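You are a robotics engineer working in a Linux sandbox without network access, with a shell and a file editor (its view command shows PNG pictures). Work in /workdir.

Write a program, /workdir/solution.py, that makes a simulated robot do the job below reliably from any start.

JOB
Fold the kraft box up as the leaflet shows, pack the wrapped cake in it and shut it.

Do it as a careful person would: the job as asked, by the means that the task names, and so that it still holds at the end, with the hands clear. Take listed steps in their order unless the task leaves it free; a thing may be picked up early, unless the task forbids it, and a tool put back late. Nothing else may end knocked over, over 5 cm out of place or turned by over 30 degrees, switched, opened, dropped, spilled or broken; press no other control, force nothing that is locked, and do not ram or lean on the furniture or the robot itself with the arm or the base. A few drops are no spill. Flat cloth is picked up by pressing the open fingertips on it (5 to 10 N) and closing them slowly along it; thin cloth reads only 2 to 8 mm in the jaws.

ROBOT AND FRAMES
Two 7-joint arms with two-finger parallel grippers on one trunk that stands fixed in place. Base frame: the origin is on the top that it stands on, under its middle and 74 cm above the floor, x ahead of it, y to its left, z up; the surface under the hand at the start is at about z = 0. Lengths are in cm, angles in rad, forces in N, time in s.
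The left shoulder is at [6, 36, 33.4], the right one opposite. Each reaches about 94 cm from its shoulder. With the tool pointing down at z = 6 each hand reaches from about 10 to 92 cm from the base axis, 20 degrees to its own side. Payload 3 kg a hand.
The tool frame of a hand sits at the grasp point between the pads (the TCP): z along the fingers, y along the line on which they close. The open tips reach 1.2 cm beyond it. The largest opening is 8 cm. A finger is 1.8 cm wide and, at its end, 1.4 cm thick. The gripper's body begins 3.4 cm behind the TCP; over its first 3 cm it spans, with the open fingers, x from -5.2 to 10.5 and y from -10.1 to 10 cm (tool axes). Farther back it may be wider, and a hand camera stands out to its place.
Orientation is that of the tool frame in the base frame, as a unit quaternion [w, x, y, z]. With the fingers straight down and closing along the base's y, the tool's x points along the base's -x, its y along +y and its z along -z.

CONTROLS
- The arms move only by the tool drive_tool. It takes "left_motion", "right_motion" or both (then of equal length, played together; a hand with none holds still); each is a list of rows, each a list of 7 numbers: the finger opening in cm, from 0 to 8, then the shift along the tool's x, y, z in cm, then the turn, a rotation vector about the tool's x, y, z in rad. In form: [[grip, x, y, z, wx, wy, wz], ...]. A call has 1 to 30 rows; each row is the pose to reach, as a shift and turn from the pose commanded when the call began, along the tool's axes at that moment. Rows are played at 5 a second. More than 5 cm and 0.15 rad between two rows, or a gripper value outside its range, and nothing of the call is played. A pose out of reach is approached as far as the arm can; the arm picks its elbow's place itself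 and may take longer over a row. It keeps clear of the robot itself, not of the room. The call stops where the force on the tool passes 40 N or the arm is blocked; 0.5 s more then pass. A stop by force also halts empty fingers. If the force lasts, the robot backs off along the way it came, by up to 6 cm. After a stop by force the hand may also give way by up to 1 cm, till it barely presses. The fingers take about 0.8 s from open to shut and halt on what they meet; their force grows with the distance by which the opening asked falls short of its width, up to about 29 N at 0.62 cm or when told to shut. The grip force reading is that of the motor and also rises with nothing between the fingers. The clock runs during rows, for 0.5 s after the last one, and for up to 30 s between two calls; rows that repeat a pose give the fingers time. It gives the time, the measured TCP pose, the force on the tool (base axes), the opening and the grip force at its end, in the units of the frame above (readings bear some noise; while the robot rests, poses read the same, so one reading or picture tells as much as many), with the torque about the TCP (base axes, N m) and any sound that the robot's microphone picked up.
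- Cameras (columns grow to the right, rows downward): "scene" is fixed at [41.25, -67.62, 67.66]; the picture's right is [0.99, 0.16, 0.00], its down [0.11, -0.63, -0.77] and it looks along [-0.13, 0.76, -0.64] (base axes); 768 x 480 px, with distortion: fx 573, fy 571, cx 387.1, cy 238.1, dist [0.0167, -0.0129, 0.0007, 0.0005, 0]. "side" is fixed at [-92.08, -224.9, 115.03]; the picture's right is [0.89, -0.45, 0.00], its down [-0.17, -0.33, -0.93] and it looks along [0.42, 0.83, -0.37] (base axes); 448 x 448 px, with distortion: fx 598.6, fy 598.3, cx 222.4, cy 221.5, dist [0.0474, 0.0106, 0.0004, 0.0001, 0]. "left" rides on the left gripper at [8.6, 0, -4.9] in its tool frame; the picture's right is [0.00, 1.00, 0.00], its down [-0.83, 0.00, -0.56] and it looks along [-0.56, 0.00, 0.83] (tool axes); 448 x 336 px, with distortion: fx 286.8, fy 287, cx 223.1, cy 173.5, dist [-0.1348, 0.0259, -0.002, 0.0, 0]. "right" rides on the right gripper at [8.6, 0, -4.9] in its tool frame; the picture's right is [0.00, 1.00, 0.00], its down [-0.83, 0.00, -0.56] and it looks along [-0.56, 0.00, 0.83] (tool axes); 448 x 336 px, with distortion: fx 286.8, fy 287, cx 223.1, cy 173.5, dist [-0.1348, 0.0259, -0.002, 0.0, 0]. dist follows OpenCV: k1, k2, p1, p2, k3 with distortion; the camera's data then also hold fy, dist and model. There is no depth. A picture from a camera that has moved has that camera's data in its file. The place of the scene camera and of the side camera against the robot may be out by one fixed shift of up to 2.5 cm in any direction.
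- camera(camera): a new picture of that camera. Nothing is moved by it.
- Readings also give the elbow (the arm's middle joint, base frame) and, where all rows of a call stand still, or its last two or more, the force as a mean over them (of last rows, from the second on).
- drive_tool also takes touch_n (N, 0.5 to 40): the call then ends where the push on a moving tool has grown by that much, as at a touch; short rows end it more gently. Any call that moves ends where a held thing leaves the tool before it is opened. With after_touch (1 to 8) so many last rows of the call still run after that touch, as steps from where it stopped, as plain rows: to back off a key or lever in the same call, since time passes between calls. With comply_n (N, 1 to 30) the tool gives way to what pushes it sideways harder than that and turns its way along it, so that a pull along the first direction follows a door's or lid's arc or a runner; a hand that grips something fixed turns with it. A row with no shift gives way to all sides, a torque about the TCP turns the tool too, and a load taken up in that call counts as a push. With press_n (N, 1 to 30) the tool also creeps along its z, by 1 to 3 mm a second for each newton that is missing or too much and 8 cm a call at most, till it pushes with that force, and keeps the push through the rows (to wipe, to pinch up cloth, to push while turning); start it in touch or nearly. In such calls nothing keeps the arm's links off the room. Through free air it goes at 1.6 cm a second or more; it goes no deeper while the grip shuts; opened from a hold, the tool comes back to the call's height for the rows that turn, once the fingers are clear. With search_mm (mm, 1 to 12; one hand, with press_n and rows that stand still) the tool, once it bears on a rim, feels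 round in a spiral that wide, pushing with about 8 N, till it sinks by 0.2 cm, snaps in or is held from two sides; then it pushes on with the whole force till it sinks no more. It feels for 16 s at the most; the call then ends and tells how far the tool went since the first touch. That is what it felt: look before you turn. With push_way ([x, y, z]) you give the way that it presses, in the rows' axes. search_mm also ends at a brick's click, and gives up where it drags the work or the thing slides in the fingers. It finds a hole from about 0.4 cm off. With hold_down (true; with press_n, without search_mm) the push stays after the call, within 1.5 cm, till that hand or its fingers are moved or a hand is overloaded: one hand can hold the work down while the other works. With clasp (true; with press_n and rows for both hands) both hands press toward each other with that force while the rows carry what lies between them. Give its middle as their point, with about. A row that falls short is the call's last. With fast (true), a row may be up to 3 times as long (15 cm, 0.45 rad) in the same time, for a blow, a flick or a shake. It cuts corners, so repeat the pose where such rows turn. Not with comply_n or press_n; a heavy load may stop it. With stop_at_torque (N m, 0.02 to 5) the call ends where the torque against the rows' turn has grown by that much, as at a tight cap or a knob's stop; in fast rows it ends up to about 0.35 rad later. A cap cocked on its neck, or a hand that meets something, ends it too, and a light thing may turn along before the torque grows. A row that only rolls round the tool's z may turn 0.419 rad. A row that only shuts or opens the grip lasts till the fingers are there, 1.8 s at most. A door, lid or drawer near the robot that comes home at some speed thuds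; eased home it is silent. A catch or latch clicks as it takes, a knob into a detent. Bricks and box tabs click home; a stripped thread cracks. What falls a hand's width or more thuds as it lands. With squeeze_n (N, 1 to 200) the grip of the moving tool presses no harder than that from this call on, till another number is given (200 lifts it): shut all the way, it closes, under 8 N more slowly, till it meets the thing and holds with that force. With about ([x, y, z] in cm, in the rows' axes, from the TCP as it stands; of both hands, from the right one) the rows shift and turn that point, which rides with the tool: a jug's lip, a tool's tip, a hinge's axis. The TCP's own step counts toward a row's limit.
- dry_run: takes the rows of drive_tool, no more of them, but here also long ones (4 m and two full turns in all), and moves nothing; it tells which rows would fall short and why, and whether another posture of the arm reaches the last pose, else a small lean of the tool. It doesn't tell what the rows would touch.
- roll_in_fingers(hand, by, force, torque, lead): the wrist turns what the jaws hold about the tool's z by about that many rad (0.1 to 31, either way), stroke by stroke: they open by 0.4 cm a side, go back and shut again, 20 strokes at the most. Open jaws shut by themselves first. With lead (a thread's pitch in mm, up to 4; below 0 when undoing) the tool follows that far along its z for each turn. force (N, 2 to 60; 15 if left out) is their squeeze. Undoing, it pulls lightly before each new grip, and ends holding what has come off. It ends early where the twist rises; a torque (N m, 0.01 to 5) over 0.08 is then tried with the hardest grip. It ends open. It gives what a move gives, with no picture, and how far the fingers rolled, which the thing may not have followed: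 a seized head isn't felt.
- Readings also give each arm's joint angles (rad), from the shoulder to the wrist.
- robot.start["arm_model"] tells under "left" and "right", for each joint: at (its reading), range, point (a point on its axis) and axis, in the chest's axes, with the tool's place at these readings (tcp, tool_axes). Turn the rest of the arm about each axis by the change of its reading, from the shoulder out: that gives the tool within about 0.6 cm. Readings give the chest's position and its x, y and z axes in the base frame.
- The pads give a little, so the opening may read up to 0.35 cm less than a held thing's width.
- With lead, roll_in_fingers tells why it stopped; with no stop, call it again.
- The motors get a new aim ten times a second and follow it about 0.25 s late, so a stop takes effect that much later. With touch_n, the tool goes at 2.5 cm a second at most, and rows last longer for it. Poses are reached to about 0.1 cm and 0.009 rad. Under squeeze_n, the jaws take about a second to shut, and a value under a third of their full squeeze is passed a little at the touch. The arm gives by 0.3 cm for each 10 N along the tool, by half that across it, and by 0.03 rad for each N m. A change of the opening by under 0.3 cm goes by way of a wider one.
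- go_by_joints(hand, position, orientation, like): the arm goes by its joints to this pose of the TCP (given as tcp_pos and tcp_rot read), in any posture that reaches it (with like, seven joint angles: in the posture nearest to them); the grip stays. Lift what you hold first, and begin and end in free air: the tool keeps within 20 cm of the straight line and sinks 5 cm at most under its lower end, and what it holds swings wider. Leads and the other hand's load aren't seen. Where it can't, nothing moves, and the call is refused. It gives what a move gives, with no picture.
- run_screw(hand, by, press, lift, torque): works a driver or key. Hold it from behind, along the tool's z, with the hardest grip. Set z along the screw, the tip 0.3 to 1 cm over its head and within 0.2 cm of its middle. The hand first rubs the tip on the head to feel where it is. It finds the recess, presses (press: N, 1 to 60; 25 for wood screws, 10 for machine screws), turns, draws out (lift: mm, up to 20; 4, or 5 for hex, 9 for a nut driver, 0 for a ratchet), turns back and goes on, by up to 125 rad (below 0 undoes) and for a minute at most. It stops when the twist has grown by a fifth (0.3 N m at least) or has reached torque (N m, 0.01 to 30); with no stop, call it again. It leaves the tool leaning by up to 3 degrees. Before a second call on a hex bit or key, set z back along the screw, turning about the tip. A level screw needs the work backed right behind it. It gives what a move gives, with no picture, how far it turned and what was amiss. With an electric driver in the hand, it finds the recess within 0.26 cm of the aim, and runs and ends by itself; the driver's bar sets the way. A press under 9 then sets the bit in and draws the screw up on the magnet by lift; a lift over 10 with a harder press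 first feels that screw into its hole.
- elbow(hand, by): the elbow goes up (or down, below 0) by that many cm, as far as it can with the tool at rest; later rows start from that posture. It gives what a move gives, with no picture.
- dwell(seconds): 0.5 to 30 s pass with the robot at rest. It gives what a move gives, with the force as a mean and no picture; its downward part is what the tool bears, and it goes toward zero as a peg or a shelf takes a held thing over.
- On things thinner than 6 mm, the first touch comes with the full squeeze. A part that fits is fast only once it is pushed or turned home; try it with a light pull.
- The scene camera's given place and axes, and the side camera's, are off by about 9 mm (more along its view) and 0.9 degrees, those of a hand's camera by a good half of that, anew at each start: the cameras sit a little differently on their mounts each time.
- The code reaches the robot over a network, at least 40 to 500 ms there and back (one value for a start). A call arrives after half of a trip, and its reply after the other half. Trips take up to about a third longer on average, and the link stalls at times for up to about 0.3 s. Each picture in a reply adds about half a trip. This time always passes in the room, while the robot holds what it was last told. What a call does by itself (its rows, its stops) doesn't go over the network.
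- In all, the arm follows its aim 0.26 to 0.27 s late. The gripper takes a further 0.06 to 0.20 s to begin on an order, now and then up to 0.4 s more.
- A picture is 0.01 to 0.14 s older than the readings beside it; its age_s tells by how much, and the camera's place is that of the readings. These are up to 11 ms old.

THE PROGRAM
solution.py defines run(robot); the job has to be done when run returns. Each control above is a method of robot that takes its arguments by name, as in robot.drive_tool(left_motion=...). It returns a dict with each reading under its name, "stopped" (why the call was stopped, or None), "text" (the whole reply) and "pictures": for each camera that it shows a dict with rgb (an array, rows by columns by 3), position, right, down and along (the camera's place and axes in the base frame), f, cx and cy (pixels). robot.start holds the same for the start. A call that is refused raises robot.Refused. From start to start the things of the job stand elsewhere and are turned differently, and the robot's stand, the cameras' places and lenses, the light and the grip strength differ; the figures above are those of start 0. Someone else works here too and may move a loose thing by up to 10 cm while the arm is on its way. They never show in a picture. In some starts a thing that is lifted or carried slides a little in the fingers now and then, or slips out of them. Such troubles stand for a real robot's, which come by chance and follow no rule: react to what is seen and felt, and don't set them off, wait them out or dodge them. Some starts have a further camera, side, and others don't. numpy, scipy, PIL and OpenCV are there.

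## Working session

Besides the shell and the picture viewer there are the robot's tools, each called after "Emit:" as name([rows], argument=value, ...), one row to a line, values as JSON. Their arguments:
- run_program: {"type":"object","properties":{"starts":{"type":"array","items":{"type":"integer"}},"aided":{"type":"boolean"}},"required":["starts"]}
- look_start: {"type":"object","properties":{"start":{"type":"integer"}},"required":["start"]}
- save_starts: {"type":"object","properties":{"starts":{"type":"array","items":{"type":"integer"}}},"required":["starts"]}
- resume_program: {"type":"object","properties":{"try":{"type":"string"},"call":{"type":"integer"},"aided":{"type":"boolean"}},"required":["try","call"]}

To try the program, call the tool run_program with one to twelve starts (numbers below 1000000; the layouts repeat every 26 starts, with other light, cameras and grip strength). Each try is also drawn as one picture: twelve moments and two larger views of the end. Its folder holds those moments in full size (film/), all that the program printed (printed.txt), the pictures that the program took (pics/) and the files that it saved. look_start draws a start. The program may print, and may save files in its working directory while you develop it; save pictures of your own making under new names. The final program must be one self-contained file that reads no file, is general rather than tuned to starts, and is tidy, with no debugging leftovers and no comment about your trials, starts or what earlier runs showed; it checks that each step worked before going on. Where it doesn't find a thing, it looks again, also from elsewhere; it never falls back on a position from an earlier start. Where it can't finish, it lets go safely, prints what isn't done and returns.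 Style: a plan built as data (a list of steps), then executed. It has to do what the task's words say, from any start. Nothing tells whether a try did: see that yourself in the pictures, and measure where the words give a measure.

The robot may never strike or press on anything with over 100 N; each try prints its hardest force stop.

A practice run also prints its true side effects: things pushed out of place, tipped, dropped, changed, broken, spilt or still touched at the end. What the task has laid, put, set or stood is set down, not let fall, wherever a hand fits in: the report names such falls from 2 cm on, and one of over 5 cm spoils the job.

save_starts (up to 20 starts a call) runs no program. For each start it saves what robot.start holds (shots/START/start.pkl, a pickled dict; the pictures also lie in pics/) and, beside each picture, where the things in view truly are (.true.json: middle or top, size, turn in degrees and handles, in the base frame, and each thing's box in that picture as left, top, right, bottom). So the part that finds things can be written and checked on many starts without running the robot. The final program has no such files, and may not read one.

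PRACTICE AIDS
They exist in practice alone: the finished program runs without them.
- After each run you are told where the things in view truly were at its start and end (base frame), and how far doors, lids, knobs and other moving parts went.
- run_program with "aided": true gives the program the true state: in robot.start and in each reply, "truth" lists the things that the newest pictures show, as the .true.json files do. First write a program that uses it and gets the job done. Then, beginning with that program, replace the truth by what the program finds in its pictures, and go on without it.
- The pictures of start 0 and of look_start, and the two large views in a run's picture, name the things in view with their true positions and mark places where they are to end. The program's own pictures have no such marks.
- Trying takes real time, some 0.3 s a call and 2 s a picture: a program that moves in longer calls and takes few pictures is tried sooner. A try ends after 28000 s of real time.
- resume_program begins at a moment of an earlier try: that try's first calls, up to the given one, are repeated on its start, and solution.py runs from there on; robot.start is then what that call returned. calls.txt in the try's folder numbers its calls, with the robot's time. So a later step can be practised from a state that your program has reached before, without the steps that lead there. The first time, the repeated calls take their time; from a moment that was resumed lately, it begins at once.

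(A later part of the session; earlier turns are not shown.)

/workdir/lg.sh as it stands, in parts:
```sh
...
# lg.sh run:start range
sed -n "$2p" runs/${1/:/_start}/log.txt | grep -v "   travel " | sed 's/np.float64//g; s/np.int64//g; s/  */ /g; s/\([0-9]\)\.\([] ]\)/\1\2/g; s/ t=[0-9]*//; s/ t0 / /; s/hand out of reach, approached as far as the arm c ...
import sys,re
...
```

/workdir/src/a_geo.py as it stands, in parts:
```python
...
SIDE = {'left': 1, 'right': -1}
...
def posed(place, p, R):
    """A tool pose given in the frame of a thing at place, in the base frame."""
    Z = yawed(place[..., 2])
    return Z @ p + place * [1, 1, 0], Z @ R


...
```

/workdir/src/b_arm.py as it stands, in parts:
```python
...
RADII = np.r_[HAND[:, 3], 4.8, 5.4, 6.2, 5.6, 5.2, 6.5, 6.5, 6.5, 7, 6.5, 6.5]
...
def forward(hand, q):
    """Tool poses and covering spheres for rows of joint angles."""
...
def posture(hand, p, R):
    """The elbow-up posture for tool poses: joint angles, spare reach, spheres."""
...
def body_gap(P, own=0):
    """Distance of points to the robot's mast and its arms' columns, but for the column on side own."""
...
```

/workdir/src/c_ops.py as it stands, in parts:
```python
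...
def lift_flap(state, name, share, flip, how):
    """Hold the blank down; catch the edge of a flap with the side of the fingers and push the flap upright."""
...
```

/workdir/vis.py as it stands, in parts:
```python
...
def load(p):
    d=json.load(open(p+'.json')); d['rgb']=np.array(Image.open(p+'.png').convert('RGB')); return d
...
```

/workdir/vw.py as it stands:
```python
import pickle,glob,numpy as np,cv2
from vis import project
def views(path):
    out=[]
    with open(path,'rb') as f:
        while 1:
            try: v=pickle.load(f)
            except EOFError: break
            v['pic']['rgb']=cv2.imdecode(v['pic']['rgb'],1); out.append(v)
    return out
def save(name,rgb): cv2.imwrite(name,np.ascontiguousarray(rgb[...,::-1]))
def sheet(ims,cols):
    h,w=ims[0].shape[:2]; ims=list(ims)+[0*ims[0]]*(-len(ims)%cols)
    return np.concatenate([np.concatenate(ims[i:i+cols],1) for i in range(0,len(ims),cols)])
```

```bash
cd /workdir && sed -n 286,333p runs/066_start61/log.txt | sed 's/np.float64//g; s/  */ /g' | cut -c1-220; tail -22 runs/066_start61/calls.txt | cut -c1-150
```

```text
FAILED a hand was stopped on its way
 !! right hand out of reach, approached as far as the arm can: row 5 (row 5: joint 5, 6 at its end (1 is at the shoulder); short by 2.4 cm and 0.017 rad)
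 ?? arms 3.2 2/22 | l body 21.8 #21 at [42. 30. 38.] q [-1.36 -0.13 1.5 2.55 0.78 0.94 -1.9 ] | r body 9.3 #21 at [28. 17. 28.] q [ 0.91 0.72 0.33 1.76 2.85 -0.57 -1.81]
 travel right 1 [[9.3, 20.2, -1.0, 4.6, 8.6], [28.3, 9.0, 19.4, 25.3, 8.6]]
 refused go_by_joints it found no way there; nothing moved
 travel right 1 [[9.3, 20.2, -1.0, 4.6, 8.6], [28.3, 9.0, 19.4, 25.3, 8.6]]
 refused go_by_joints it found no way there; nothing moved
 travel right 1 [[9.3, 20.2, -1.0, 4.6, 8.6], [28.3, 9.0, 19.4, 25.3, 8.6]]
 refused go_by_joints it found no way there; nothing moved
 travel right 1 [[9.3, 20.2, -1.0, 4.6, 8.6], [34.6, 7.6, 28.0, 33.3, 12.2]]
 fits find 1.36/0.12 1.49/0.13 1.70/0.11 1.62/0.12 1.65/0.12 2.49/0.55 2.58/0.53 *3.31/0.70 3.26/0.65 3.21/0.57 sd 0.39 err [ 0.25 0.05 -0.05] lw+10 ri-41 rt-18
CK 369 roll_side {'tuck': 61, 'front': 83, ('front ear', 1): 81, ('front ear', -1): 81, 'back': 72, 'lid': -85, ('back ear', -1): 81, ('back ear', 1): 81, ('outer', 1): 48, ('top', 1): 22, ('inner', 1): 5}
== right ((-1, 25, -1), 1, 1) spare 2.9 [(('left', ('tuck', -1, 25, -1)), array([ 30., 21., 273.]))]
 travel right 0 [[34.5, 7.5, 22.5, 33.4, 12.2], [16.8, 11.3, 47.5, 34.7, 42.3]]
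 travel left 0 [[30.0, 3.1, 1.5, 11.2, 42.3], [28.1, 4.8, 3.8, 10.9, 56.6]]
 fits glance *7.58/0.88 sd 0.53 err [-0.08 -0.02 0.26] lw+10 ri-41
376 take1 l [-4.4 23.8 8.1] F [-0. 1. 0.] g=0.21 | B=63 lbe=76 lfe=81 li=1 lw=-10 lt=1 L=-80 rbe=75 ri=45 rw=-3 ro=48 T=78 box [ 0.7 -0.2 1.3] t1 t=795 q3 0.21 0.00 gap 57.4 real 57.7 dev 1.0 0.0
381 take3 l [-4.2 20.7 12.5] F [ 1. 0. -1.] g=0.18 | B=75 lbe=76 lfe=81 lw=-10 lt=1 L=-74 rbe=75 ri=45 rw=-3 ro=48 rt=39 T=66 box [-0.1 1.3 0.3] t1 t=801 q3 0.24 0.00 gap 56.5 real 56.5 dev 0.1 0.0
382 slid l [-4.2 20.8 12.6] F [1. 0. 0.] g=0.18 | B=76 lbe=76 lfe=81 lw=-10 lt=1 L=-73 rbe=75 ri=45 rw=-3 ro=48 T=66 box [-0.2 1.1 -0. ] t0 t=803 q3 0.26 0.00 gap 56.6 real 56.7 dev 0.3 0.0
382 slid l [-4.2 20.8 12.6] F [1. 0. 0.] g=0.18 | B=76 lbe=76 lfe=81 lw=-10 lt=1 L=-73 rbe=75 ri=45 rw=-3 ro=48 T=66 box [-0.2 1.1 -0. ] t0 t=803 q3 0.26 0.00 gap 56.6 real 56.7 dev 0.3 0.0
 travel right 0 [[16.8, 11.3, 51.6, 34.7, 55.7], [18.9, 17.4, 13.2, 26.3, 18.7]]
 fits find 5.14/0.74 *5.15/0.75 sd 0.32 err [ 0.26 -0.05 -0.51] lw+10 ri-40 rt-17
 room here 2.0
385 go l [-4.9 19.4 16.6] F [-0. 0. -0.] g=0.18 | B=78 lbe=76 lfe=81 lw=-10 L=-65 rbe=76 rfe=81 ri=45 rw=-3 ro=46 rt=39 T=58 box [ 0.2 0.6 -0.5] t3 t=809 q3 0.28 -0.19 gap 17.5 real 17.5 dev 1.3 0.1
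 travel right 1 [[18.8, 17.3, 13.2, 26.3, 16.5], [14.6, 7.2, 3.0, 3.3, 23.7]]
388 travel r [23.6 0.1 7.7] F [-1. 0. 0.] g=6.96 | B=78 F=83 lbe=76 lw=-10 L=-64 rbe=76 rfe=81 ri=45 rw=-3 ro=46 rt=39 T=58 box [ 0.2 0.6 -0.5] t3 t=815 q3 0.28 0.35 gap 24.8 real 24.7 dev 1.2 0.1
389 go r [19. -0.1 8.3] F [ 0. -0. 0.] g=6.96 | B=78 F=83 lbe=76 lw=-10 L=-64 rbe=76 rfe=81 ri=45 rw=-3 ro=46 rt=39 T=58 box [ 0.2 0.6 -0.5] t3 t=816 q3 0.28 0.39 gap 21.3 real 21.2 dev 1.2 0.6
390 go r [15.5 -0. 9.2] F [ 0. -1. 0.] g=6.96 | B=78 F=83 lbe=76 lfe=81 lw=-10 L=-64 rbe=76 rfe=81 ri=45 rw=-3 ro=46 rt=39 T=58 box [ 0.2 0.6 -0.5] t3 t=818 q3 0.28 0.42 gap 19.0 real 18.2 dev 1.2 6.6
391 go r [12.6 -0.1 8.8] F [-0. -0. 0.] g=6.96 | B=78 F=82 lbe=76 lfe=81 lw=-10 L=-63 rbe=78 rfe=81 ri=47 rw=-3 ro=51 rt=40 T=57 box [ 0.2 0.6 -0.5] t2 t=819 q3 0.28 0.42 gap 17.6 real 15.9 dev 1.3 11.6
392 go r [ 9.1 -0. 8.6] F [-0. 1. -1.] g=5.58 | B=79 F=81 lbe=76 lfe=81 lw=-10 L=-60 rbe=85 rfe=86 ri=46 rw=-3 ro=72 rt=39 T=56 box [ 0.3 0.6 -0.5] t1 t=820 q3 0.28 0.39 gap 15.6 real 15.1 dev 1.3 5.6
393 go r [ 7.6 -0.1 7.4] F [ 0. 0. -0.] g=5.18 | B=79 F=81 lbe=76 lfe=81 lw=-10 L=-59 rbe=87 rfe=88 ri=54 rw=-3 ro=80 rt=46 T=55 box [ 0.3 0.6 -0.5] t0 t=822 q3 0.28 0.62 gap 13.7 real 13.7 dev 1.3 7.3
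394 go r [6.8 0. 6.7] F [-3. -0. 12.] g=4.56 | B=81 F=81 lbe=76 lfe=81 lw=-10 L=-61 rbe=104 rfe=92 ri=96 rw=-3 ro=91 rt=16 T=54 box [ 0.3 0.6 -0.5] t0 t=823 q3 0.28 0.09 gap 12.2 real 12.2 dev 1.3 3.9
395 go r [6.6 0.1 6.8] F [-9. 0. 36.] g=3.87 | B=81 F=81 lbe=76 lfe=81 lw=-10 L=-61 rbe=102 rfe=101 ri=114 rw=-3 ro=92 rt=1 T=54 box [ 0.1 0.6 -0.5] t0 t=824 q3 0.28 -0.22 gap 11.4 real 11.4 dev 1.3 5.2
 !! stopped in row 2 (right hand): the force on the tool passed its limit at 42 N (the readings are from after the stop); the commanded pose is now the measured one
 ?? arms 11.7 10/11 | l body 24.6 #21 at [45. 33. 38.] q [-0.2 0.07 0.28 2.46 0.57 0.91 1.33] | r body 6.6 #22 at [18. 12. 27.] q [ 1.49 0.49 -0.33 2.23 0.45 0.4 0.74]
FAILED a hand was stopped on its way
 travel right 0 [[7.7, 23.4, 3.8, 12.8, 14.8], [4.6, 17.7, 19.0, 30.6, 7.7]]
 fits find 4.69/0.75 4.08/0.72 4.65/0.75 5.22/0.80 4.76/0.70 4.70/0.72 4.08/0.72 4.66/0.72 *5.23/0.80 4.80/0.74 sd 0.22 err [ 0.5 -0.14 0.14] lw+10 ri-22
CK 402 roll_side {'tuck': 59, 'front': 83, ('front ear', 1): 81, ('front ear', -1): 81, 'back': 68, 'lid': -80, ('back ear', -1): 81, ('back ear', 1): 81, ('outer', 1): 58, ('top', 1): 25, ('inner', 1): 40}
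== right ((0, 0, -1), 1, 1) spare 1.8 [(('left', ('front', 1, 30, 1)), array([ 26., 21., 282.])), (('left', ('tuck', 0, 0, -1)), array([ 24., 17., 282.]))]
 travel right 0 [[4.6, 17.7, 17.5, 30.5, 7.7], [16.8, 11.3, 57.0, 34.7, 56.3]]
 travel left 2 [[29.8, 2.8, 4.4, 12.0, 56.3], [5.9, 21.3, -1.5, 10.2, 25.2]]
 fits glance *5.30/0.92 sd 0.11 err [ 0.05 -0.25 -0.13] ri-22 ro+8
 !! stopped in row 2 (left hand): the force on the tool passed its limit at 43 N (the readings are from after the stop); the commanded pose is now the measured one
 ?? arms 28.2 19/30 | l body 6.8 #11 at [13. 8. 16.] q [ 0.56 -0.01 0.58 2.81 -0.41 0.83 -3.15] | r body 16.9 #28 at [-12. -28. 60.] q [-0.43 -0.89 -0. 2.75 -0. 1.28 -0.43]
FAILED a hand was stopped on its way
GAVE UP 
 ALL B=65 F=82 lbe=75 lfe=81 lw=-10 L=-79 rbe=77 rfe=81 ri=81 rw=-3 ro=52 rt=27 T=56 cpu 107 t 860 calls 410
389 816.4 s drive_tool
390 817.7 s drive_tool
391 818.8 s drive_tool
392 820.4 s drive_tool
393 821.7 s drive_tool
394 823.1 s drive_tool
395 824.2 s drive_tool
396 825.4 s drive_tool
397 827.5 s drive_tool
398 830.4 s drive_tool
399 831.8 s drive_tool
400 833.5 s go_by_joints
401 834.9 s drive_tool
402 835.1 s camera
403 845.1 s go_by_joints
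404 847.4 s go_by_joints
405 848.7 s go_by_joints
406 854.0 s go_by_joints
407 856.9 s go_by_joints
408 858.3 s drive_tool
409 858.5 s camera
410 860.0 s drive_tool
```

```bash
cd /workdir && sed -n 322,378p runs/066_start57/log.txt | sed 's/np.float64//g; s/  */ /g' | cut -c1-200; sed -n 448,462p runs/066_start57/calls.txt | cut -c1-200; sed -n 72,88p runs/066_start72/log.txt | cut -c1-200
```

```text
 fits find *6.88/0.84 5.27/0.59 4.97/0.59 5.19/0.59 5.95/0.58 6.42/0.62 sd 0.20 err [ 0.17 -0.1 0.67] rw+9 lw+8
CK 426 lower_cake {'front': 86, 'tuck': 56, ('front ear', 1): 90, ('front ear', -1): 90, 'back': 85, 'lid': -85, ('back ear', 1): 90, ('back ear', -1): 90, ('outer', -1): 90, ('top', -1): 90, ('inner'
== left (1,) spare 2.2 [(('left', ('tuck', 0, 0, -1)), array([ 22., -6., 327.]))]
 travel right 0 [[15.1, 11.3, 16.5, 24.2, 7.8], [16.8, 7.3, 38.5, 34.7, 36.4]]
 mend 2.4 [ 0.79 -0.04 -0.8 0.01 -0.11 -0.05 0.08]
429 slid l [ 0. 20.6 12.2] F [1. 1. 1.] g=0.18 | B=85 lbe=90 li=92 lw=-8 lo=90 lt=87 L=-83 rbe=90 ri=91 rw=-8 ro=90 rt=88 T=66 box [-0.1 -0.2 -0.3] t0 t=915 q3 -0.74 -0.01 gap 39.8 real 39.7 dev 0.6 0
 travel left 0 [[14.9, 23.3, 3.6, 14.9, 42.7], [12.5, 17.1, 16.4, 24.1, 23.2]]
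 fits find 8.36/0.78 *8.36/0.77 sd 0.18 err [-0.01 0.12 -0.12] lw+8 rw+8
 room here 2.2
 travel left 0 [[12.4, 17.1, 15.3, 24.1, 23.2], [16.8, 7.3, 34.0, 34.7, 40.9]]
 travel left 0 [[16.7, 7.3, 34.0, 34.7, 40.9], [14.5, 15.1, 41.3, 20.1, 42.8]]
 tray 0.75 [15.8 58.6 63.2]
 cake 0.86 [-0.02 -0.21 0.23]
shift cake left (0, -1, 36, 0) [-8.32432119 64.994685 78.23640719]
 travel left 0 [[14.5, 15.1, 41.3, 20.1, 43.0], [7.6, 4.1, 39.8, 8.8, 54.7]]
 cake 0.72 [-0.05 -0.06 0.23]
441 cake l [-40.2 51. 4.5] F [-0. -0. -0.] g=5.61 | box [-0. 0.1 -0.1] t0 t=938 q3 -0.26 -0.01 gap 58.7 real 58.8 dev 0.4 0.2
 travel left 1 [[6.1, -0.9, 36.7, 0.3, 56.2], [13.4, 3.9, 49.8, 0.5, 56.3]]
 ?? arms 58.1 30/28 | l body 13.4 #10 at [-13. 58. 9.] q [-2.43 0.3 0.23 2.61 0.48 0.78 0.3 ] | r body 16.9 #28 at [-12. -28. 60.] q [-0.43 -0.89 -0. 2.75 0. 1.28 -0.43]
 travel left 0 [[16.2, 4.3, 53.6, 8.6, 56.2], [11.2, 5.5, 47.1, 9.9, 54.0]]
 cake 0.75 [ 0.02 -0.08 0.22]
452 cake l [-63.7 42.6 4.1] F [ 0. -0. -0.] g=5.62 | box [-0. 0.1 -0.1] t0 t=956 q3 -0.01 -0.01 gap 58.2 real 58.4 dev 0.7 0.2
 travel left 2 [[8.5, 4.2, 45.6, 2.4, 56.1], [8.5, 22.6, 2.8, 9.0, 22.1]]
 !! stopped (left hand): the held thing left the tool; the commanded pose is now the measured one
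FAILED an arm was stopped on its way
 travel right 0 [[16.9, 7.2, 38.4, 34.7, 55.4], [20.4, 20.2, 13.7, 21.5, 37.5]]
 fits find 2.15/0.75 *2.16/0.76 sd 0.20 err [0.09 0.1 0.39] rw+8
CK 458 lower_cake {'front': 84, 'tuck': 57, ('front ear', 1): 90, ('front ear', -1): 90, 'back': 85, 'lid': -86, ('back ear', 1): 90, ('back ear', -1): 90, ('outer', -1): 90, ('top', -1): 90, ('inner'
 travel right 0 [[20.4, 20.2, 13.7, 21.4, 37.4], [13.9, 17.8, 9.7, 17.4, 39.3]]
 tray 0.46 [10. 59.2 9.3]
 cake 0.19 [ 9.81 -76.72 -25.93]
 travel right 0 [[14.0, 17.9, 9.8, 17.4, 39.4], [2.6, 24.3, 12.4, 22.7, 13.1]]
 tray 0.70 [15.4 59.5 61.2]
 cake 0.23 [-21.94 -44.19 -71.62]
 travel left 0 [[15.3, 10.3, 44.4, 12.8, 13.0], [14.5, 15.5, 41.5, 20.1, 8.9]]
 tray 0.80 [15.8 58.3 63.4]
 cake 0.28 [ 3.12 -2.52 -78.38]
 travel right 0 [[2.6, 24.4, 12.5, 22.8, 9.1], [19.2, 13.0, 20.9, 28.7, 29.2]]
 tray 0.47 [24.4 42.2 35.3]
 cake 0.41 [ 7.9 -75.15 -36.79]
 travel right 0 [[19.1, 13.0, 20.9, 28.6, 29.3], [4.0, 24.2, 13.4, 24.1, 9.8]]
 tray 0.76 [15.3 59.1 65.2]
 cake 0.23 [-22.12 -44.24 -70.74]
 travel left 0 [[14.4, 15.1, 41.4, 20.1, 9.8], [15.9, 12.5, 43.3, 29.9, 6.6]]
 tray 0.80 [15.6 59.1 63.9]
 cake 0.67 [-0.62 -0.18 2.33]
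== right (1,) spare 2.2 []
 room here 2.2
 travel left 0 [[16.0, 11.8, 43.3, 30.0, 7.1], [16.8, 7.3, 33.9, 34.7, 12.4]]
 travel right 0 [[4.0, 24.4, 13.2, 23.9, 12.3], [16.8, 7.3, 38.4, 34.7, 40.9]]
 travel left 0 [[16.8, 7.3, 33.9, 34.7, 40.8], [20.9, 15.5, 51.6, 20.1, 53.0]]
 tray 0.74 [16.3 58.4 65.6]
 cake 0.83 [-0.49 -0.13 0.57]
FAILED there is no free place to take a new grip on the cake
 travel right 0 [[16.7, 7.2, 38.4, 34.7, 52.9], [19.6, 11.4, 23.4, 31.1, 34.9]]
 fits find *4.85/0.93 sd 0.19 err [ 0.09 -0.08 0.07] rw+8
CK 478 lower_cake {'front': 84, 'tuck': 54, ('front ear', 1): 90, ('front ear', -1): 90, 'back': 86, 'lid': -86, ('back ear', 1): 90, ('back ear', -1): 90, ('outer', -1): 90, ('top', -1): 90, ('inner'
448 950.2 s drive_tool
449 952.2 s go_by_joints
450 952.5 s camera
451 954.2 s drive_tool
452 956.5 s drive_tool
453 957.9 s drive_tool
454 959.4 s go_by_joints
455 962.1 s go_by_joints
456 963.9 s dwell
457 967.2 s go_by_joints
458 967.4 s camera
459 969.6 s go_by_joints
460 969.8 s camera
461 972.1 s go_by_joints
462 972.4 s camera
   !! left hand out of reach, approached as far as the arm can: row 5 (row 5: the arm would meet the robot's body; short by 2.2 cm and 0.0 rad)
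   ?? arms 13.3 15/0 | l body 3.3 #11 at [10.  4. 17.] q [ 0.48 -0.2   0.82  2.98 -1.9   0.42 -0.38] | r body 20.8 #22 at [34.  8. 47.] q [ 0.69  0.23  0.18  2.01  0.25  1.15 -2.4 ]
   travel right 0 [[20.8, 21.1, 21.3, 21.8, 12.6], [28.6, 13.5, 29.8, 29.4, 20.6]]
    fits find *4.13/0.86 4.00/0.83 sd 0.25 err [ 0.11 -0.11 -0.2 ] 
CK 121 lift_flap {}
== right ('front', -1, 1, (-30, 40, -1, 3.5)) spare 1.1 []
   room here 1.1
   travel right 0 [[28.8, 13.5, 29.8, 29.4, 20.8], [16.8, 6.7, 44.3, 34.7, 35.2]]
   travel left 0 [[3.3, 11.2, 8.5, 9.0, 35.1], [16.8, 6.7, 36.6, 34.7, 40.7]]
   travel left 0 [[16.7, 6.7, 36.6, 34.7, 40.7], [2.5, 15.0, 6.8, 7.3, 33.9]]
   refused go_by_joints it found no way there; nothing moved
   travel left 1 [[16.1, 16.3, 17.0, 17.4, 42.5], [2.5, 15.0, 6.8, 7.3, 33.9]]
   refused go_by_joints it found no way there; nothing moved
   travel left 1 [[7.1, 18.5, 8.7, 9.2, 43.7], [2.5, 15.0, 6.8, 7.3, 33.9]]
   refused go_by_joints it found no way there; nothing moved
FAILED the robot refuses the way for an arm
   travel left 0 [[11.1, 19.3, 16.8, 17.3, 31.2], [16.1, 9.0, 38.6, 39.1, 26.5]]
```

```bash
cd /workdir && cat > /tmp/q.py <<'EOF'
from vb import *
def own(hand,q):
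    p,R,S=forward(hand,np.array(q)[None]); S=S[0]; s=SIDE[hand]
    r=np.hypot(S[:,0]-6,S[:,1]-36*s); col=np.maximum(r-7.5,S[:,2]-33)-RADII; sh=np.hypot(r,S[:,2]-33.4)-RADII
    b=body_gap(S,s)-RADII
    print('tcp',p[0].round(1),'z',R[0][:,2].round(2),'\n col',col[:26].round(1),'\n sh',sh[:26].round(1),'\n body',b[:26].round(1))
    print(S[:26].round(0).tolist())
own('left',[ 0.48,-0.2,0.82,2.98,-1.9,0.42,-0.38])
C=pickle.load(open('runs/066_start72/ck.pkl','rb'))
d=pickle.loads(C[121])[0]; place=d['place']; print(place*D)
j=lift_flap({},'front',-1,1,(-30,40,-1,3.5)); w=j['moves'][0][1]['hold'][0]
q,sp,S=posture('left',*posed(place,*w[:2])); print(q,sp); own('left',q)
EOF
OMP_NUM_THREADS=1 PYTHONPATH=. python3 /tmp/q.py; grep -h -B1 map_room runs/066*/log.txt | grep tray | cut -c1-14 | paste -sd' '; grep -h "^==" runs/066_start72/log.txt | head -3 | cut -c1-200
```

```text
    tray 0.59      tray 0.66      tray 0.61      tray 0.71      tray 0.72      tray 0.64      tray 0.58      tray 0.65      tray 0.67      tray 0.69      tray 0.58      tray 0.62 
== left ('front', 0, 1, (30, 40, -1, -3.5)) spare 2.0 [(('right', (-19.5, 0, 90)), array([ 25.,   3., 101.]))]
== left ('front', 0, 1, (30, 40, -1, -3.5)) spare 2.0 [(('right', (-19.5, 0, 90)), array([ 24.,   2., 100.]))]
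== right ('front', -0.5, 1, (-30, 40, -1, 3.5)) spare 1.3 []Traceback (most recent call last):
  File "/tmp/q.py", line 1, in <module>
    from vb import *
  File "/workdir/vb.py", line 2, in <module>
    from vw import *
  File "/workdir/vw.py", line 1, in <module>
    import pickle,glob,numpy as np,cv2
ModuleNotFoundError: No module named 'cv2'
```

```bash
cd /workdir && cp /tmp/q.py q20.py && OMP_NUM_THREADS=1 python3 q20.py; sed -n 26,60p runs/066_start72/log.txt | grep -v travel | cut -c1-120 | sed 's/  */ /g'; sed -n 1,200p kin.py | grep -n -A14 "def caps"
```

```text
tcp [17.9  8.4 10.4] z [ 0.59 -0.24 -0.77] 
 col [20.9 19.  11.7 10.3 14.1 12.9 16.8 15.7 19.8 18.8 22.8 22.  15.6 19.8 21.4 22.9 12.4 11.2  9.9  8.8 10.3 10.1  2.4  1.5  3.1 12.9] 
 sh [36.2 33.3 25.7 23.3 27.6 25.4 29.9 27.8 32.3 30.4 35.  33.2 30.1 30.3 31.4 32.4 22.8 20.4 18.2 16.6 18.2 17.7 10.3  9.2 10.2 18.8] 
 body [12.7 10.8  9.9  8.5 12.  11.1  8.8  7.9  5.8  4.7  3.3  3.3  8.  11.5 13.  14.4  5.6  8.   7.7  7.2 10.2 12.2  9.6 15.9 22.  18.8]
[[18.0, 8.0, 10.0], [16.0, 9.0, 12.0], [17.0, 17.0, 15.0], [15.0, 17.0, 17.0], [16.0, 13.0, 15.0], [14.0, 14.0, 17.0], [14.0, 10.0, 15.0], [13.0, 11.0, 17.0], [13.0, 6.0, 15.0], [11.0, 7.0, 17.0], [11.0, 3.0, 15.0], [10.0, 4.0, 17.0], [11.0, 11.0, 13.0], [17.0, 9.0, 20.0], [19.0, 8.0, 21.0], [21.0, 7.0, 22.0], [10.0, 12.0, 21.0], [7.0, 13.0, 24.0], [5.0, 14.0, 27.0], [3.0, 14.0, 30.0], [9.0, 14.0, 29.0], [13.0, 14.0, 32.0], [13.0, 22.0, 30.0], [12.0, 23.0, 36.0], [11.0, 24.0, 41.0], [8.0, 19.0, 52.0]]
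[23.89  8.42 98.05]
[ 2.65  0.07 -1.36  2.87 -1.95  0.51 -0.34] 1.5294550034656096
tcp [19.1  5.3  8.7] z [ 0.6  -0.24 -0.77] 
 col [24.3 22.3 15.  13.6 17.5 16.2 20.2 19.1 23.1 22.1 26.2 25.3 19.  23.1 24.7 26.1 15.7 14.4 13.  11.8 13.6 13.7  6.   5.4  4.6 11.6] 
 sh [39.9 37.  29.3 27.  31.3 29.1 33.6 31.5 36.1 34.2 38.8 37.  33.9 34.  35.1 36.1 26.5 24.1 21.7 19.9 21.9 21.4 14.2 12.9 13.3 20.9] 
 body [12.7 10.6 13.2 11.8 11.1 10.1  8.3  7.1  5.9  4.5  4.1  2.5  7.  11.4 13.2 14.8  3.8  6.3  5.8  5.1  9.5 11.9  8.  14.5 20.7 18.5]
[[19.0, 5.0, 9.0], [18.0, 6.0, 11.0], [18.0, 14.0, 13.0], [17.0, 14.0, 16.0], [17.0, 10.0, 13.0], [15.0, 11.0, 16.0], [15.0, 7.0, 13.0], [14.0, 7.0, 16.0], [14.0, 3.0, 13.0], [12.0, 4.0, 16.0], [13.0, -0.0, 13.0], [11.0, 1.0, 16.0], [13.0, 8.0, 11.0], [18.0, 6.0, 18.0], [20.0, 5.0, 19.0], [22.0, 4.0, 20.0], [11.0, 9.0, 19.0], [8.0, 10.0, 23.0], [6.0, 11.0, 26.0], [4.0, 11.0, 28.0], [10.0, 10.0, 27.0], [14.0, 11.0, 30.0], [15.0, 18.0, 28.0], [14.0, 19.0, 34.0], [13.0, 20.0, 40.0], [11.0, 16.0, 51.0]]
room [-40. -71.] [ 85. 108.] [-40. 36.] {'leaflet': [-25.8, 6.9, 101.9], 'tray': [12.2, 62.1, -59.3], 'cake': [12.2, 62
CK 56 lift_flap {}
== left ('front', 0, 1, (30, 40, -1, -3.5)) spare 2.0 [(('right', (-19.5, 0, 90)), array([ 25., 3., 101.]))]
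 tray 0.79 [ 11.7 62.1 -59.3]
 cake 0.86 [ 0.28 -0.06 -0.15]
 fits glance *7.84/0.77 sd 0.23 err [-0.07 0.02 -0.18] 
 ?? arms 25.7 30/19 | l body 16.8 #28 at [-12. 28. 60.] q [-0.43 -0.89 -0. 2.75 0. 1.28 -0.43] | r body 5.6 #
 fits find 1.34/0.06 *5.04/0.93 sd 0.18 err [ 0.12 -0.05 0.15] 
 room here -0.9
== left ('front', 0, 1, (30, 40, -1, -3.5)) spare 2.0 [(('right', (-19.5, 0, 90)), array([ 24., 2., 100.]))]
 fits glance *7.85/0.77 sd 0.23 err [ 0. -0.03 -0.18] 
 ?? arms 32.3 30/24 | l body 16.8 #28 at [-12. 28. 60.] q [-0.43 -0.89 -0. 2.75 0. 1.28 -0.43] | r body 5.5 #
 fits find 3.16/0.10 *5.62/0.94 sd 0.20 err [ 0.04 -0.16 0.01] 
 room here 0.6
== right ('front', -0.5, 1, (-30, 40, -1, 3.5)) spare 1.3 []
 room here 1.3
 fits glance *15.57/0.36 sd 0.41 err [-0.03 -0.14 -0.42] 
 fits find *5.45/0.95 sd 0.15 err [ 0.1 -0.12 -0.04] 
 96 enter l [0.6 5.2 8.7] F [-1. -0. -1.] g=4.02 | box [ 0.1 -0.1 -0.3] t0 t=212 q3 0.79 -0.00 gap 37.1 real 37.2 dev 
 ?? arms 37.8 25/30 | l body 2.8 #11 at [11. 4. 9.] q [ 0.49 0.38 0.71 2.87 -2.21 0.89 -0.2 ] | r body 16.7 #28 
 99 press l [0.5 5.2 1.7] F [ 2. -2. 19.] g=4.02 | box [ 0.1 -0.1 -0.3] t0 t=216 q3 0.71 -0.00 gap 32.9 real 37.8 dev 
 fits glance *6.33/0.77 sd 0.30 err [ 0.09 -0.15 -0.11] 
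102 enter r [ -3. -14.8 8.2] F [ 0. -0. 0.] g=0.03 | box [ 0.1 -0.2 -0.1] t0 t=220 q3 0.71 0.04 gap 5.0 real 4.8 d
31:def caps(h,q):
32-    F,p,R=frames(h,q); T=lambda *x:p+R@A(x); w=F[4][0]; R5=F[4][1]
33-    return dict(axis=(T(0,0,-13),T(0,0,-25),4.4),palm=(T(0,-8,-6),T(0,8,-6),3.0),l6=(T(0,0,-20.7),w,4.7),
34-      fork=(w+R5@[0,-8,0],w+R5@[0,-7,-12],5.),fore=(w+R5@[0,0,-22],F[3][0],6.5),cam=(T(4,0,-8),T(9.8,0,-6.6),1.9),box=(T(-3.6,0,-6.2),T(-3.6,0,-8),2.2),fing=(T(0,0,0),T(0,0,-4),1.7),upper=(F[0][0],F[2][0],6.5))
35-def segd(a,b,c,d):
36-    u=b-a;v=d-c;w=a-c; uu,uv,vv,uw,vw=u@u,u@v,v@v,u@w,v@w; D=uu*vv-uv*uv
37-    s=np.clip((uv*vw-vv*uw)/D,0,1) if D>1e-9 else 0.; t=np.clip((uv*s+vw)/vv,0,1); s=np.clip((uv*t-uw)/uu,0,1)
38-    return np.linalg.norm(w+s*u-t*v)
39-def gap(ql,qr):
40-    L,R=caps('left',ql),caps('right',qr)
41-    return min((round(segd(a[0],a[1],c[0],c[1])-a[2]-c[2],1),k,m) for k,a in L.items() for m,c in R.items())
42-def goto(b,h,p,R):
43-    q0=seed(h,p,R); q,e=ik(h,A(p,float),R,q0,q0)
44-    b.got(b.r.go_by_joints(hand=h,position=list(map(float,p)),orientation=R2q(R),like=list(map(float,q)))); b.sync(h)
```

```bash
cd /workdir && wc -l src/*.py && cat src/a_geo.py src/b_arm.py
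```

```text
  165 src/a_geo.py
  111 src/b_arm.py
  335 src/c_ops.py
  291 src/d_plan.py
  104 src/e_rig.py
  282 src/f_see.py
  550 src/g_run.py
   73 src/x_dev.py
 1911 total
import re
from contextlib import suppress
from functools import partial
from itertools import groupby, product

import cv2
import numpy as np
from scipy import ndimage, optimize, sparse
from scipy.linalg import block_diag
from scipy.sparse.csgraph import dijkstra
from scipy.spatial import cKDTree
from scipy.spatial.transform import Rotation

rad, norm = np.radians, np.linalg.norm
EU, EV, UP = np.eye(3)
SIDE = {'left': 1, 'right': -1}
OTHER = {'left': 'right', 'right': 'left'}


class Failed(Exception):
    """A step did not do what it should."""


class Blocked(Failed):
    """There is no room for a move."""


class Refused(Failed):
    """The robot did not take a call."""


# ---------------------------------------------------------------- geometry

def vec(*x):
    return np.array(x, float)


def unit(v):
    return v / np.maximum(norm(v, axis=-1, keepdims=True), 1e-9)


def dot(a, b):
    return (a * b).sum(-1, keepdims=True)


def cos(degrees):
    return np.cos(rad(degrees))


def sin(degrees):
    return np.sin(rad(degrees))


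def wrap(angle):
    return (angle + np.pi) % (2 * np.pi) - np.pi


def turn(rotvec):
    return Rotation.from_rotvec(rotvec).as_matrix()


def rotvec(R):
    return Rotation.from_matrix(R).as_rotvec()


def yawed(yaw):
    c, s, o = np.cos(yaw), np.sin(yaw), np.zeros_like(yaw)
    return np.stack([c, -s, o, s, c, o, o, o, o + 1], -1).reshape(np.shape(yaw) + (3, 3))


def tool(z, x):
    """Tool axes with the fingers along z and the camera on the side of x."""
    z = unit(np.asarray(z, float))
    x = unit(x - z * (x @ z))
    return np.c_[x, np.cross(z, x), z]


def placed(place, points):
    """Points of a thing that stands at place (x, y, yaw), in the base frame; place may be an array."""
    return points @ np.swapaxes(yawed(place[..., 2]), -1, -2) + (place * [1, 1, 0])[..., None, :]


def posed(place, p, R):
    """A tool pose given in the frame of a thing at place, in the base frame."""
    Z = yawed(place[..., 2])
    return Z @ p + place * [1, 1, 0], Z @ R


def apart(a, b):
    """How far two places of the box are from each other, at about its walls."""
    return norm([*(a - b)[:2], 12 * wrap(a[2] - b[2])])


def around(corners, step):
    """Points along a closed outline, at most step apart."""
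    corners = np.asarray(corners, float)
    return np.concatenate([np.linspace(a, b, int(np.ceil(norm(b - a) / step)), endpoint=False)
                           for a, b in zip(corners, np.roll(corners, -1, 0))])


def rect(u0, u1, v0, v1):
    return [(u0, v0), (u1, v0), (u1, v1), (u0, v1)]


# ---------------------------------------------------------------- the card
# Box frame: the middle of the base, u to the right, v toward the lid, z up.

CARD = 0.2
HALF_U, HALF_V, WALL = 8.58, 6.1, 7.18
EAR_U, TOP, INNER = 8.33, 0.48, 7.0
LID_V, LID, WING_U, WING, TUCK = HALF_V + WALL, 11.97, 7.75, 6.35, 6.6
TRAY, CAKE, LEAFLET = vec(13, 19, 1.2), vec(5.6, 12.5, 4.6), vec(42, 19.3, 26.5)
CAKE_GRIP, TRAY_FLOOR = 4.15, 0.4


def cut_panels():
    """Each panel of the flat blank: its parent, a point on its crease, its way out, its outline."""
    tuck_v, top_u = LID_V + LID, HALF_U + WALL
    tuck = [(7.35, 0), (7.35, 4.9), (6.8, 6.15), (5.5, TUCK + 0.1)]
    panels = {
        'base': (None, None, None, rect(-HALF_U, HALF_U, -HALF_V, HALF_V)),
        'front': ('base', -HALF_V * EV, -EV, rect(-EAR_U, EAR_U, -LID_V, -HALF_V)),
        'back': ('base', HALF_V * EV, EV, rect(-EAR_U, EAR_U, HALF_V, LID_V)),
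        'lid': ('back', LID_V * EV, EV, rect(-WING_U, WING_U, LID_V, tuck_v)),
        'tuck': ('lid', tuck_v * EV, EV, [(s * u, tuck_v + v) for s in (1, -1) for u, v in tuck[::s]])}
    ear = [(EAR_U, 6.3), (14, 6.3), (14, 11.5), (11.7, 12.9), (EAR_U, 13.1)]
    wing = [(WING_U, 13.5), (10, 14.1), (12, 15.6), (14.15, 18.4), (14.15, 22.5), (WING_U, 24.9)]
    inner = [(top_u + TOP + u, v) for u, v in ((0, -5.9), (INNER, -5.55), (INNER, 5.55), (0, 5.9))]
    for s in (1, -1):
        for name, parent, crease, outline in (
                ('front ear', 'front', EAR_U, [(u, -v) for u, v in ear]),
                ('back ear', 'back', EAR_U, ear),
                ('wing', 'lid', WING_U, wing),
                ('outer', 'base', HALF_U, rect(HALF_U, top_u, -HALF_V, HALF_V)),
                ('top', ('outer', s), top_u, rect(top_u, top_u + TOP, -HALF_V, HALF_V)),
                ('inner', ('top', s), top_u + TOP, inner)):
            panels[name, s] = (parent, s * crease * EU, s * EU, [(s * u, v) for u, v in outline])
    return panels


PANELS = cut_panels()


def hinged(angles):
    """Turn and shift of every panel from its flat place, for crease angles in degrees."""
    frames = {}
    for name, (parent, crease, way, _) in PANELS.items():
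        R, t = np.eye(3), CARD / 2 * UP
        if parent:
            R, t = frames[parent]
            bend = turn(np.cross(way, UP) * rad(angles.get(name, 0)))
            R, t = R @ bend, t + R @ (crease - bend @ crease)
        frames[name] = R, t
    return frames


def folded(angles):
    """Corners of every panel in the box frame."""
    return {name: np.pad(PANELS[name][3], ((0, 0), (0, 1))) @ R.T + t for name, (R, t) in hinged(angles).items()}


def card_points(*states):
    """Points along the card's edges, in all of the given states of its creases."""
    points = np.concatenate([around(c, 2.5) for angles in states for c in folded(angles).values()])
    return points[np.unique(np.round(points / 2.0), axis=0, return_index=True)[1]]


# ---------------------------------------------------------------- the arms

HAND = np.array(
    [(0, 0, 0, 1.6), (0, 0, -2.6, 2.4)]
    + [(0, y, z, 3.0) for y in (-7.4, -3.7, 0, 3.7, 7.4) for z in (-6.2, -9)]
    + [(-3.6, 0, -6.6, 2.4), (5, 0, -8, 1.9), (7.4, 0, -7.3, 1.9), (9.7, 0, -6.6, 2.1)]
    + [(0, 0, -14, 4.6), (0, 0, -18, 4.6), (0, 0, -22, 4.9), (0, 0, -25, 5.5)])
RADII = np.r_[HAND[:, 3], 4.8, 5.4, 6.2, 5.6, 5.2, 6.5, 6.5, 6.5, 7, 6.5, 6.5]
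SWAY = np.r_[0.5 + 0 * HAND[:, 3], 0.5, 0.5, 0.5, 0.8, 1, 1.5, 1.5, 2, 2, 1.5, 1]
LOWEST, HIGHEST = vec(-2.8, -1.65, -2.8, 0.75, -2.75, -0.5, -3.54), vec(2.8, 1.65, 2.8, 3.03, 2.75, 3, 1.97)
LEVER, ARM_LEVER = vec(10, 10, 10, 30, 10, 15, 15), vec(55, 55, 35, 45, 25, 25, 11)
LINKS = np.array([(0, 0, 0), (0, 0, 0), (0, 0, 31.6), (8.25, 0, 0), (-8.25, 0, 38.4), (0, 0, 0), (-8.8, 0, 10.7)])


def shoulder(hand):
    return vec(6, 36 * SIDE[hand], 33.4)


def cover(hand, p, R, elbow, wrist, fore, y6):
    """Centres of the spheres that cover an arm; fore runs along the forearm and y6 along the wrist's hinge."""
    S, mid, bulge = shoulder(hand), wrist - 22 * fore, -SIDE[hand] * y6
    links = [(p - 20.7 * R[..., 2] + wrist) / 2, wrist, *(wrist + (8 - k / 12) * bulge - k * fore for k in (0, 6, 12)),
             mid, (2 * mid + elbow) / 3, (mid + 2 * elbow) / 3, elbow, (2 * elbow + S) / 3, (elbow + 2 * S) / 3]
    return np.concatenate([p[..., None, :] + HAND[:, :3] @ np.swapaxes(R, -1, -2), np.stack(links, -2)], -2)


def forward(hand, q):
    """Tool poses and covering spheres for rows of joint angles."""
    p, R, joints = shoulder(hand), np.eye(3), []
    for i, link in enumerate(LINKS):
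        p = p + R @ link
        R = R @ turn(q[:, i:i + 1] * (EV if i % 2 else -SIDE[hand] * UP))
        joints.append((p, R))
    p = p + 10 * R[..., 2]
    return p, R, cover(hand, p, R, joints[3][0], joints[4][0], joints[4][1][..., 2], joints[4][1][..., 1])


def spun(v, axis, angle):
    along = dot(v, axis) * axis
    return along + np.cos(angle) * (v - along) + np.sin(angle) * np.cross(axis, v)


def spare_reach(q):
    """How far joint angles are from the ends of their ranges, roughly in cm at the tool."""
    return np.minimum((q - LOWEST) * LEVER, (HIGHEST - q) * LEVER).min(-1)


def posture(hand, p, R):
    """The elbow-up posture for tool poses: joint angles, spare reach, spheres."""
    s, S, x, z = SIDE[hand], shoulder(hand), R[..., 0], R[..., 2]
    a, b = np.hypot(31.6, 8.25), np.hypot(38.4, 8.25)
    lead_a, lead_b = np.arctan2(8.25, 31.6), np.arctan2(8.25, 38.4)
    flange = p - 20.7 * z
    offset = ahead = unit(np.cross(z, np.cross(UP, flange - S)))
    aside = np.cross(ahead, z)
    for last in (False, False, False, True):
        wrist = flange - 8.8 * offset
        d = wrist - S
        out, D = unit(d * [1, 1, 0]), np.clip(norm(d, axis=-1, keepdims=True), 8, 71.5)
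        q2 = np.arctan2(dot(d, out), d[..., 2:]) - np.arccos((a * a + D * D - b * b) / (2 * a * D)) - lead_a
        q4 = np.pi + lead_a + lead_b - np.arccos((a * a + b * b - D * D) / (2 * a * b))
        fore = out * np.sin(q2 + q4) + UP * np.cos(q2 + q4)
        if not last:
            u, v = dot(fore, ahead), dot(fore, aside)
            offset = unit(v * aside + ahead * (u + (0.3 - np.minimum(u, 0)) * np.maximum(1 - (v / 0.4) ** 2, 0)))
    line, y6 = unit(d), np.cross(offset, z)
    level = dot(fore, line) * dot(line, y6)
    u, v = dot(fore, y6) - level, dot(np.cross(line, fore), y6)
    share = -level / np.maximum(np.hypot(u, v), 1e-9)
    swing = np.arctan2(v, u) - np.copysign(np.arccos(np.clip(share, -1, 1)), v)
    fore, y4, upper, bent = (spun(w, line, swing) for w in (
        fore, np.cross(UP, out), *(out * np.sin(k) + UP * np.cos(k) for k in (q2, q2 + lead_a))))
    y2 = unit(np.cross(UP, upper + 1e-6 * out))
    y2 = y2 * np.copysign(1, dot(y2, y4))
    q = np.concatenate([
        s * np.arctan2(y2[..., :1], y2[..., 1:2]), np.arctan2(dot(upper, np.cross(y2, UP)), upper[..., 2:]),
        -s * np.arctan2(dot(y4, np.cross(upper, y2)), dot(y4, y2)), q4,
        -s * np.arctan2(dot(y6, np.cross(fore, y4)), dot(y6, y4)), np.arctan2(dot(fore, offset), dot(fore, z)),
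        wrap(-s * np.arctan2(dot(x, y6), -dot(x, offset)) + 0.785) - 0.785], -1)
    spare = np.minimum.reduce([spare_reach(q), 10 * (1 - abs(swing[..., 0])), 20 * (0.97 - abs(share[..., 0]))])
    return q, spare, cover(hand, p, R, S + a * bent, wrist, fore, y6)


def arm_gap(P, Q, radii=RADII):
    """Least gap between two arms' spheres."""
    d = (P * P).sum(-1)[..., :, None] + (Q * Q).sum(-1)[..., None, :] - 2 * P @ np.swapaxes(Q, -1, -2)
    return (np.sqrt(np.maximum(d, 0)) - radii[:, None] - radii).min((-1, -2))


def body_gap(P, own=0):
    """Distance of points to the robot's mast and its arms' columns, but for the column on side own."""
    x, y, z = P[..., 0], P[..., 1], P[..., 2]
    d = np.minimum(np.maximum(np.hypot(np.maximum(x, np.minimum(0, x + 8)), y) - 5.5, z - 11),
                   np.hypot((x + 0.4 * np.maximum(z - 8, 0)) * 0.93, y) - np.interp(z, [12, 22], [3.3, 5.4]))
    for s in (1, -1):
        d = np.minimum(d, np.maximum(np.hypot(np.maximum(x - 6, np.minimum(0, x + 1)), y - 36 * s) - 9.3, z - 14))
        if s != own:
            r = np.hypot(x - 6, y - 36 * s)
            d = np.minimum(d, np.minimum(np.maximum(r - 7.5, z - 33), np.hypot(r, z - 33.4) - 14.8))
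    return d


def block_gap(P, place, size, sloped=False):
    """Distance of points to a block on the table; a sloped one leans back along its y."""
    X = (P - place * [1, 1, 0]) @ yawed(place[2])
    u, v, w = abs(X[..., 0]) - size[0] / 2, abs(X[..., 1]) - size[1] / 2, X[..., 2] - size[2]
    d = np.sqrt(np.maximum(u, 0) ** 2 + np.maximum(v, 0) ** 2 + np.maximum(w, 0) ** 2)
    d = d + np.minimum(np.maximum(np.maximum(u, v), w), 0)
    return np.maximum(d, 0.46 * X[..., 2] - 0.89 * (X[..., 1] + size[1] / 2)) if sloped else d
```

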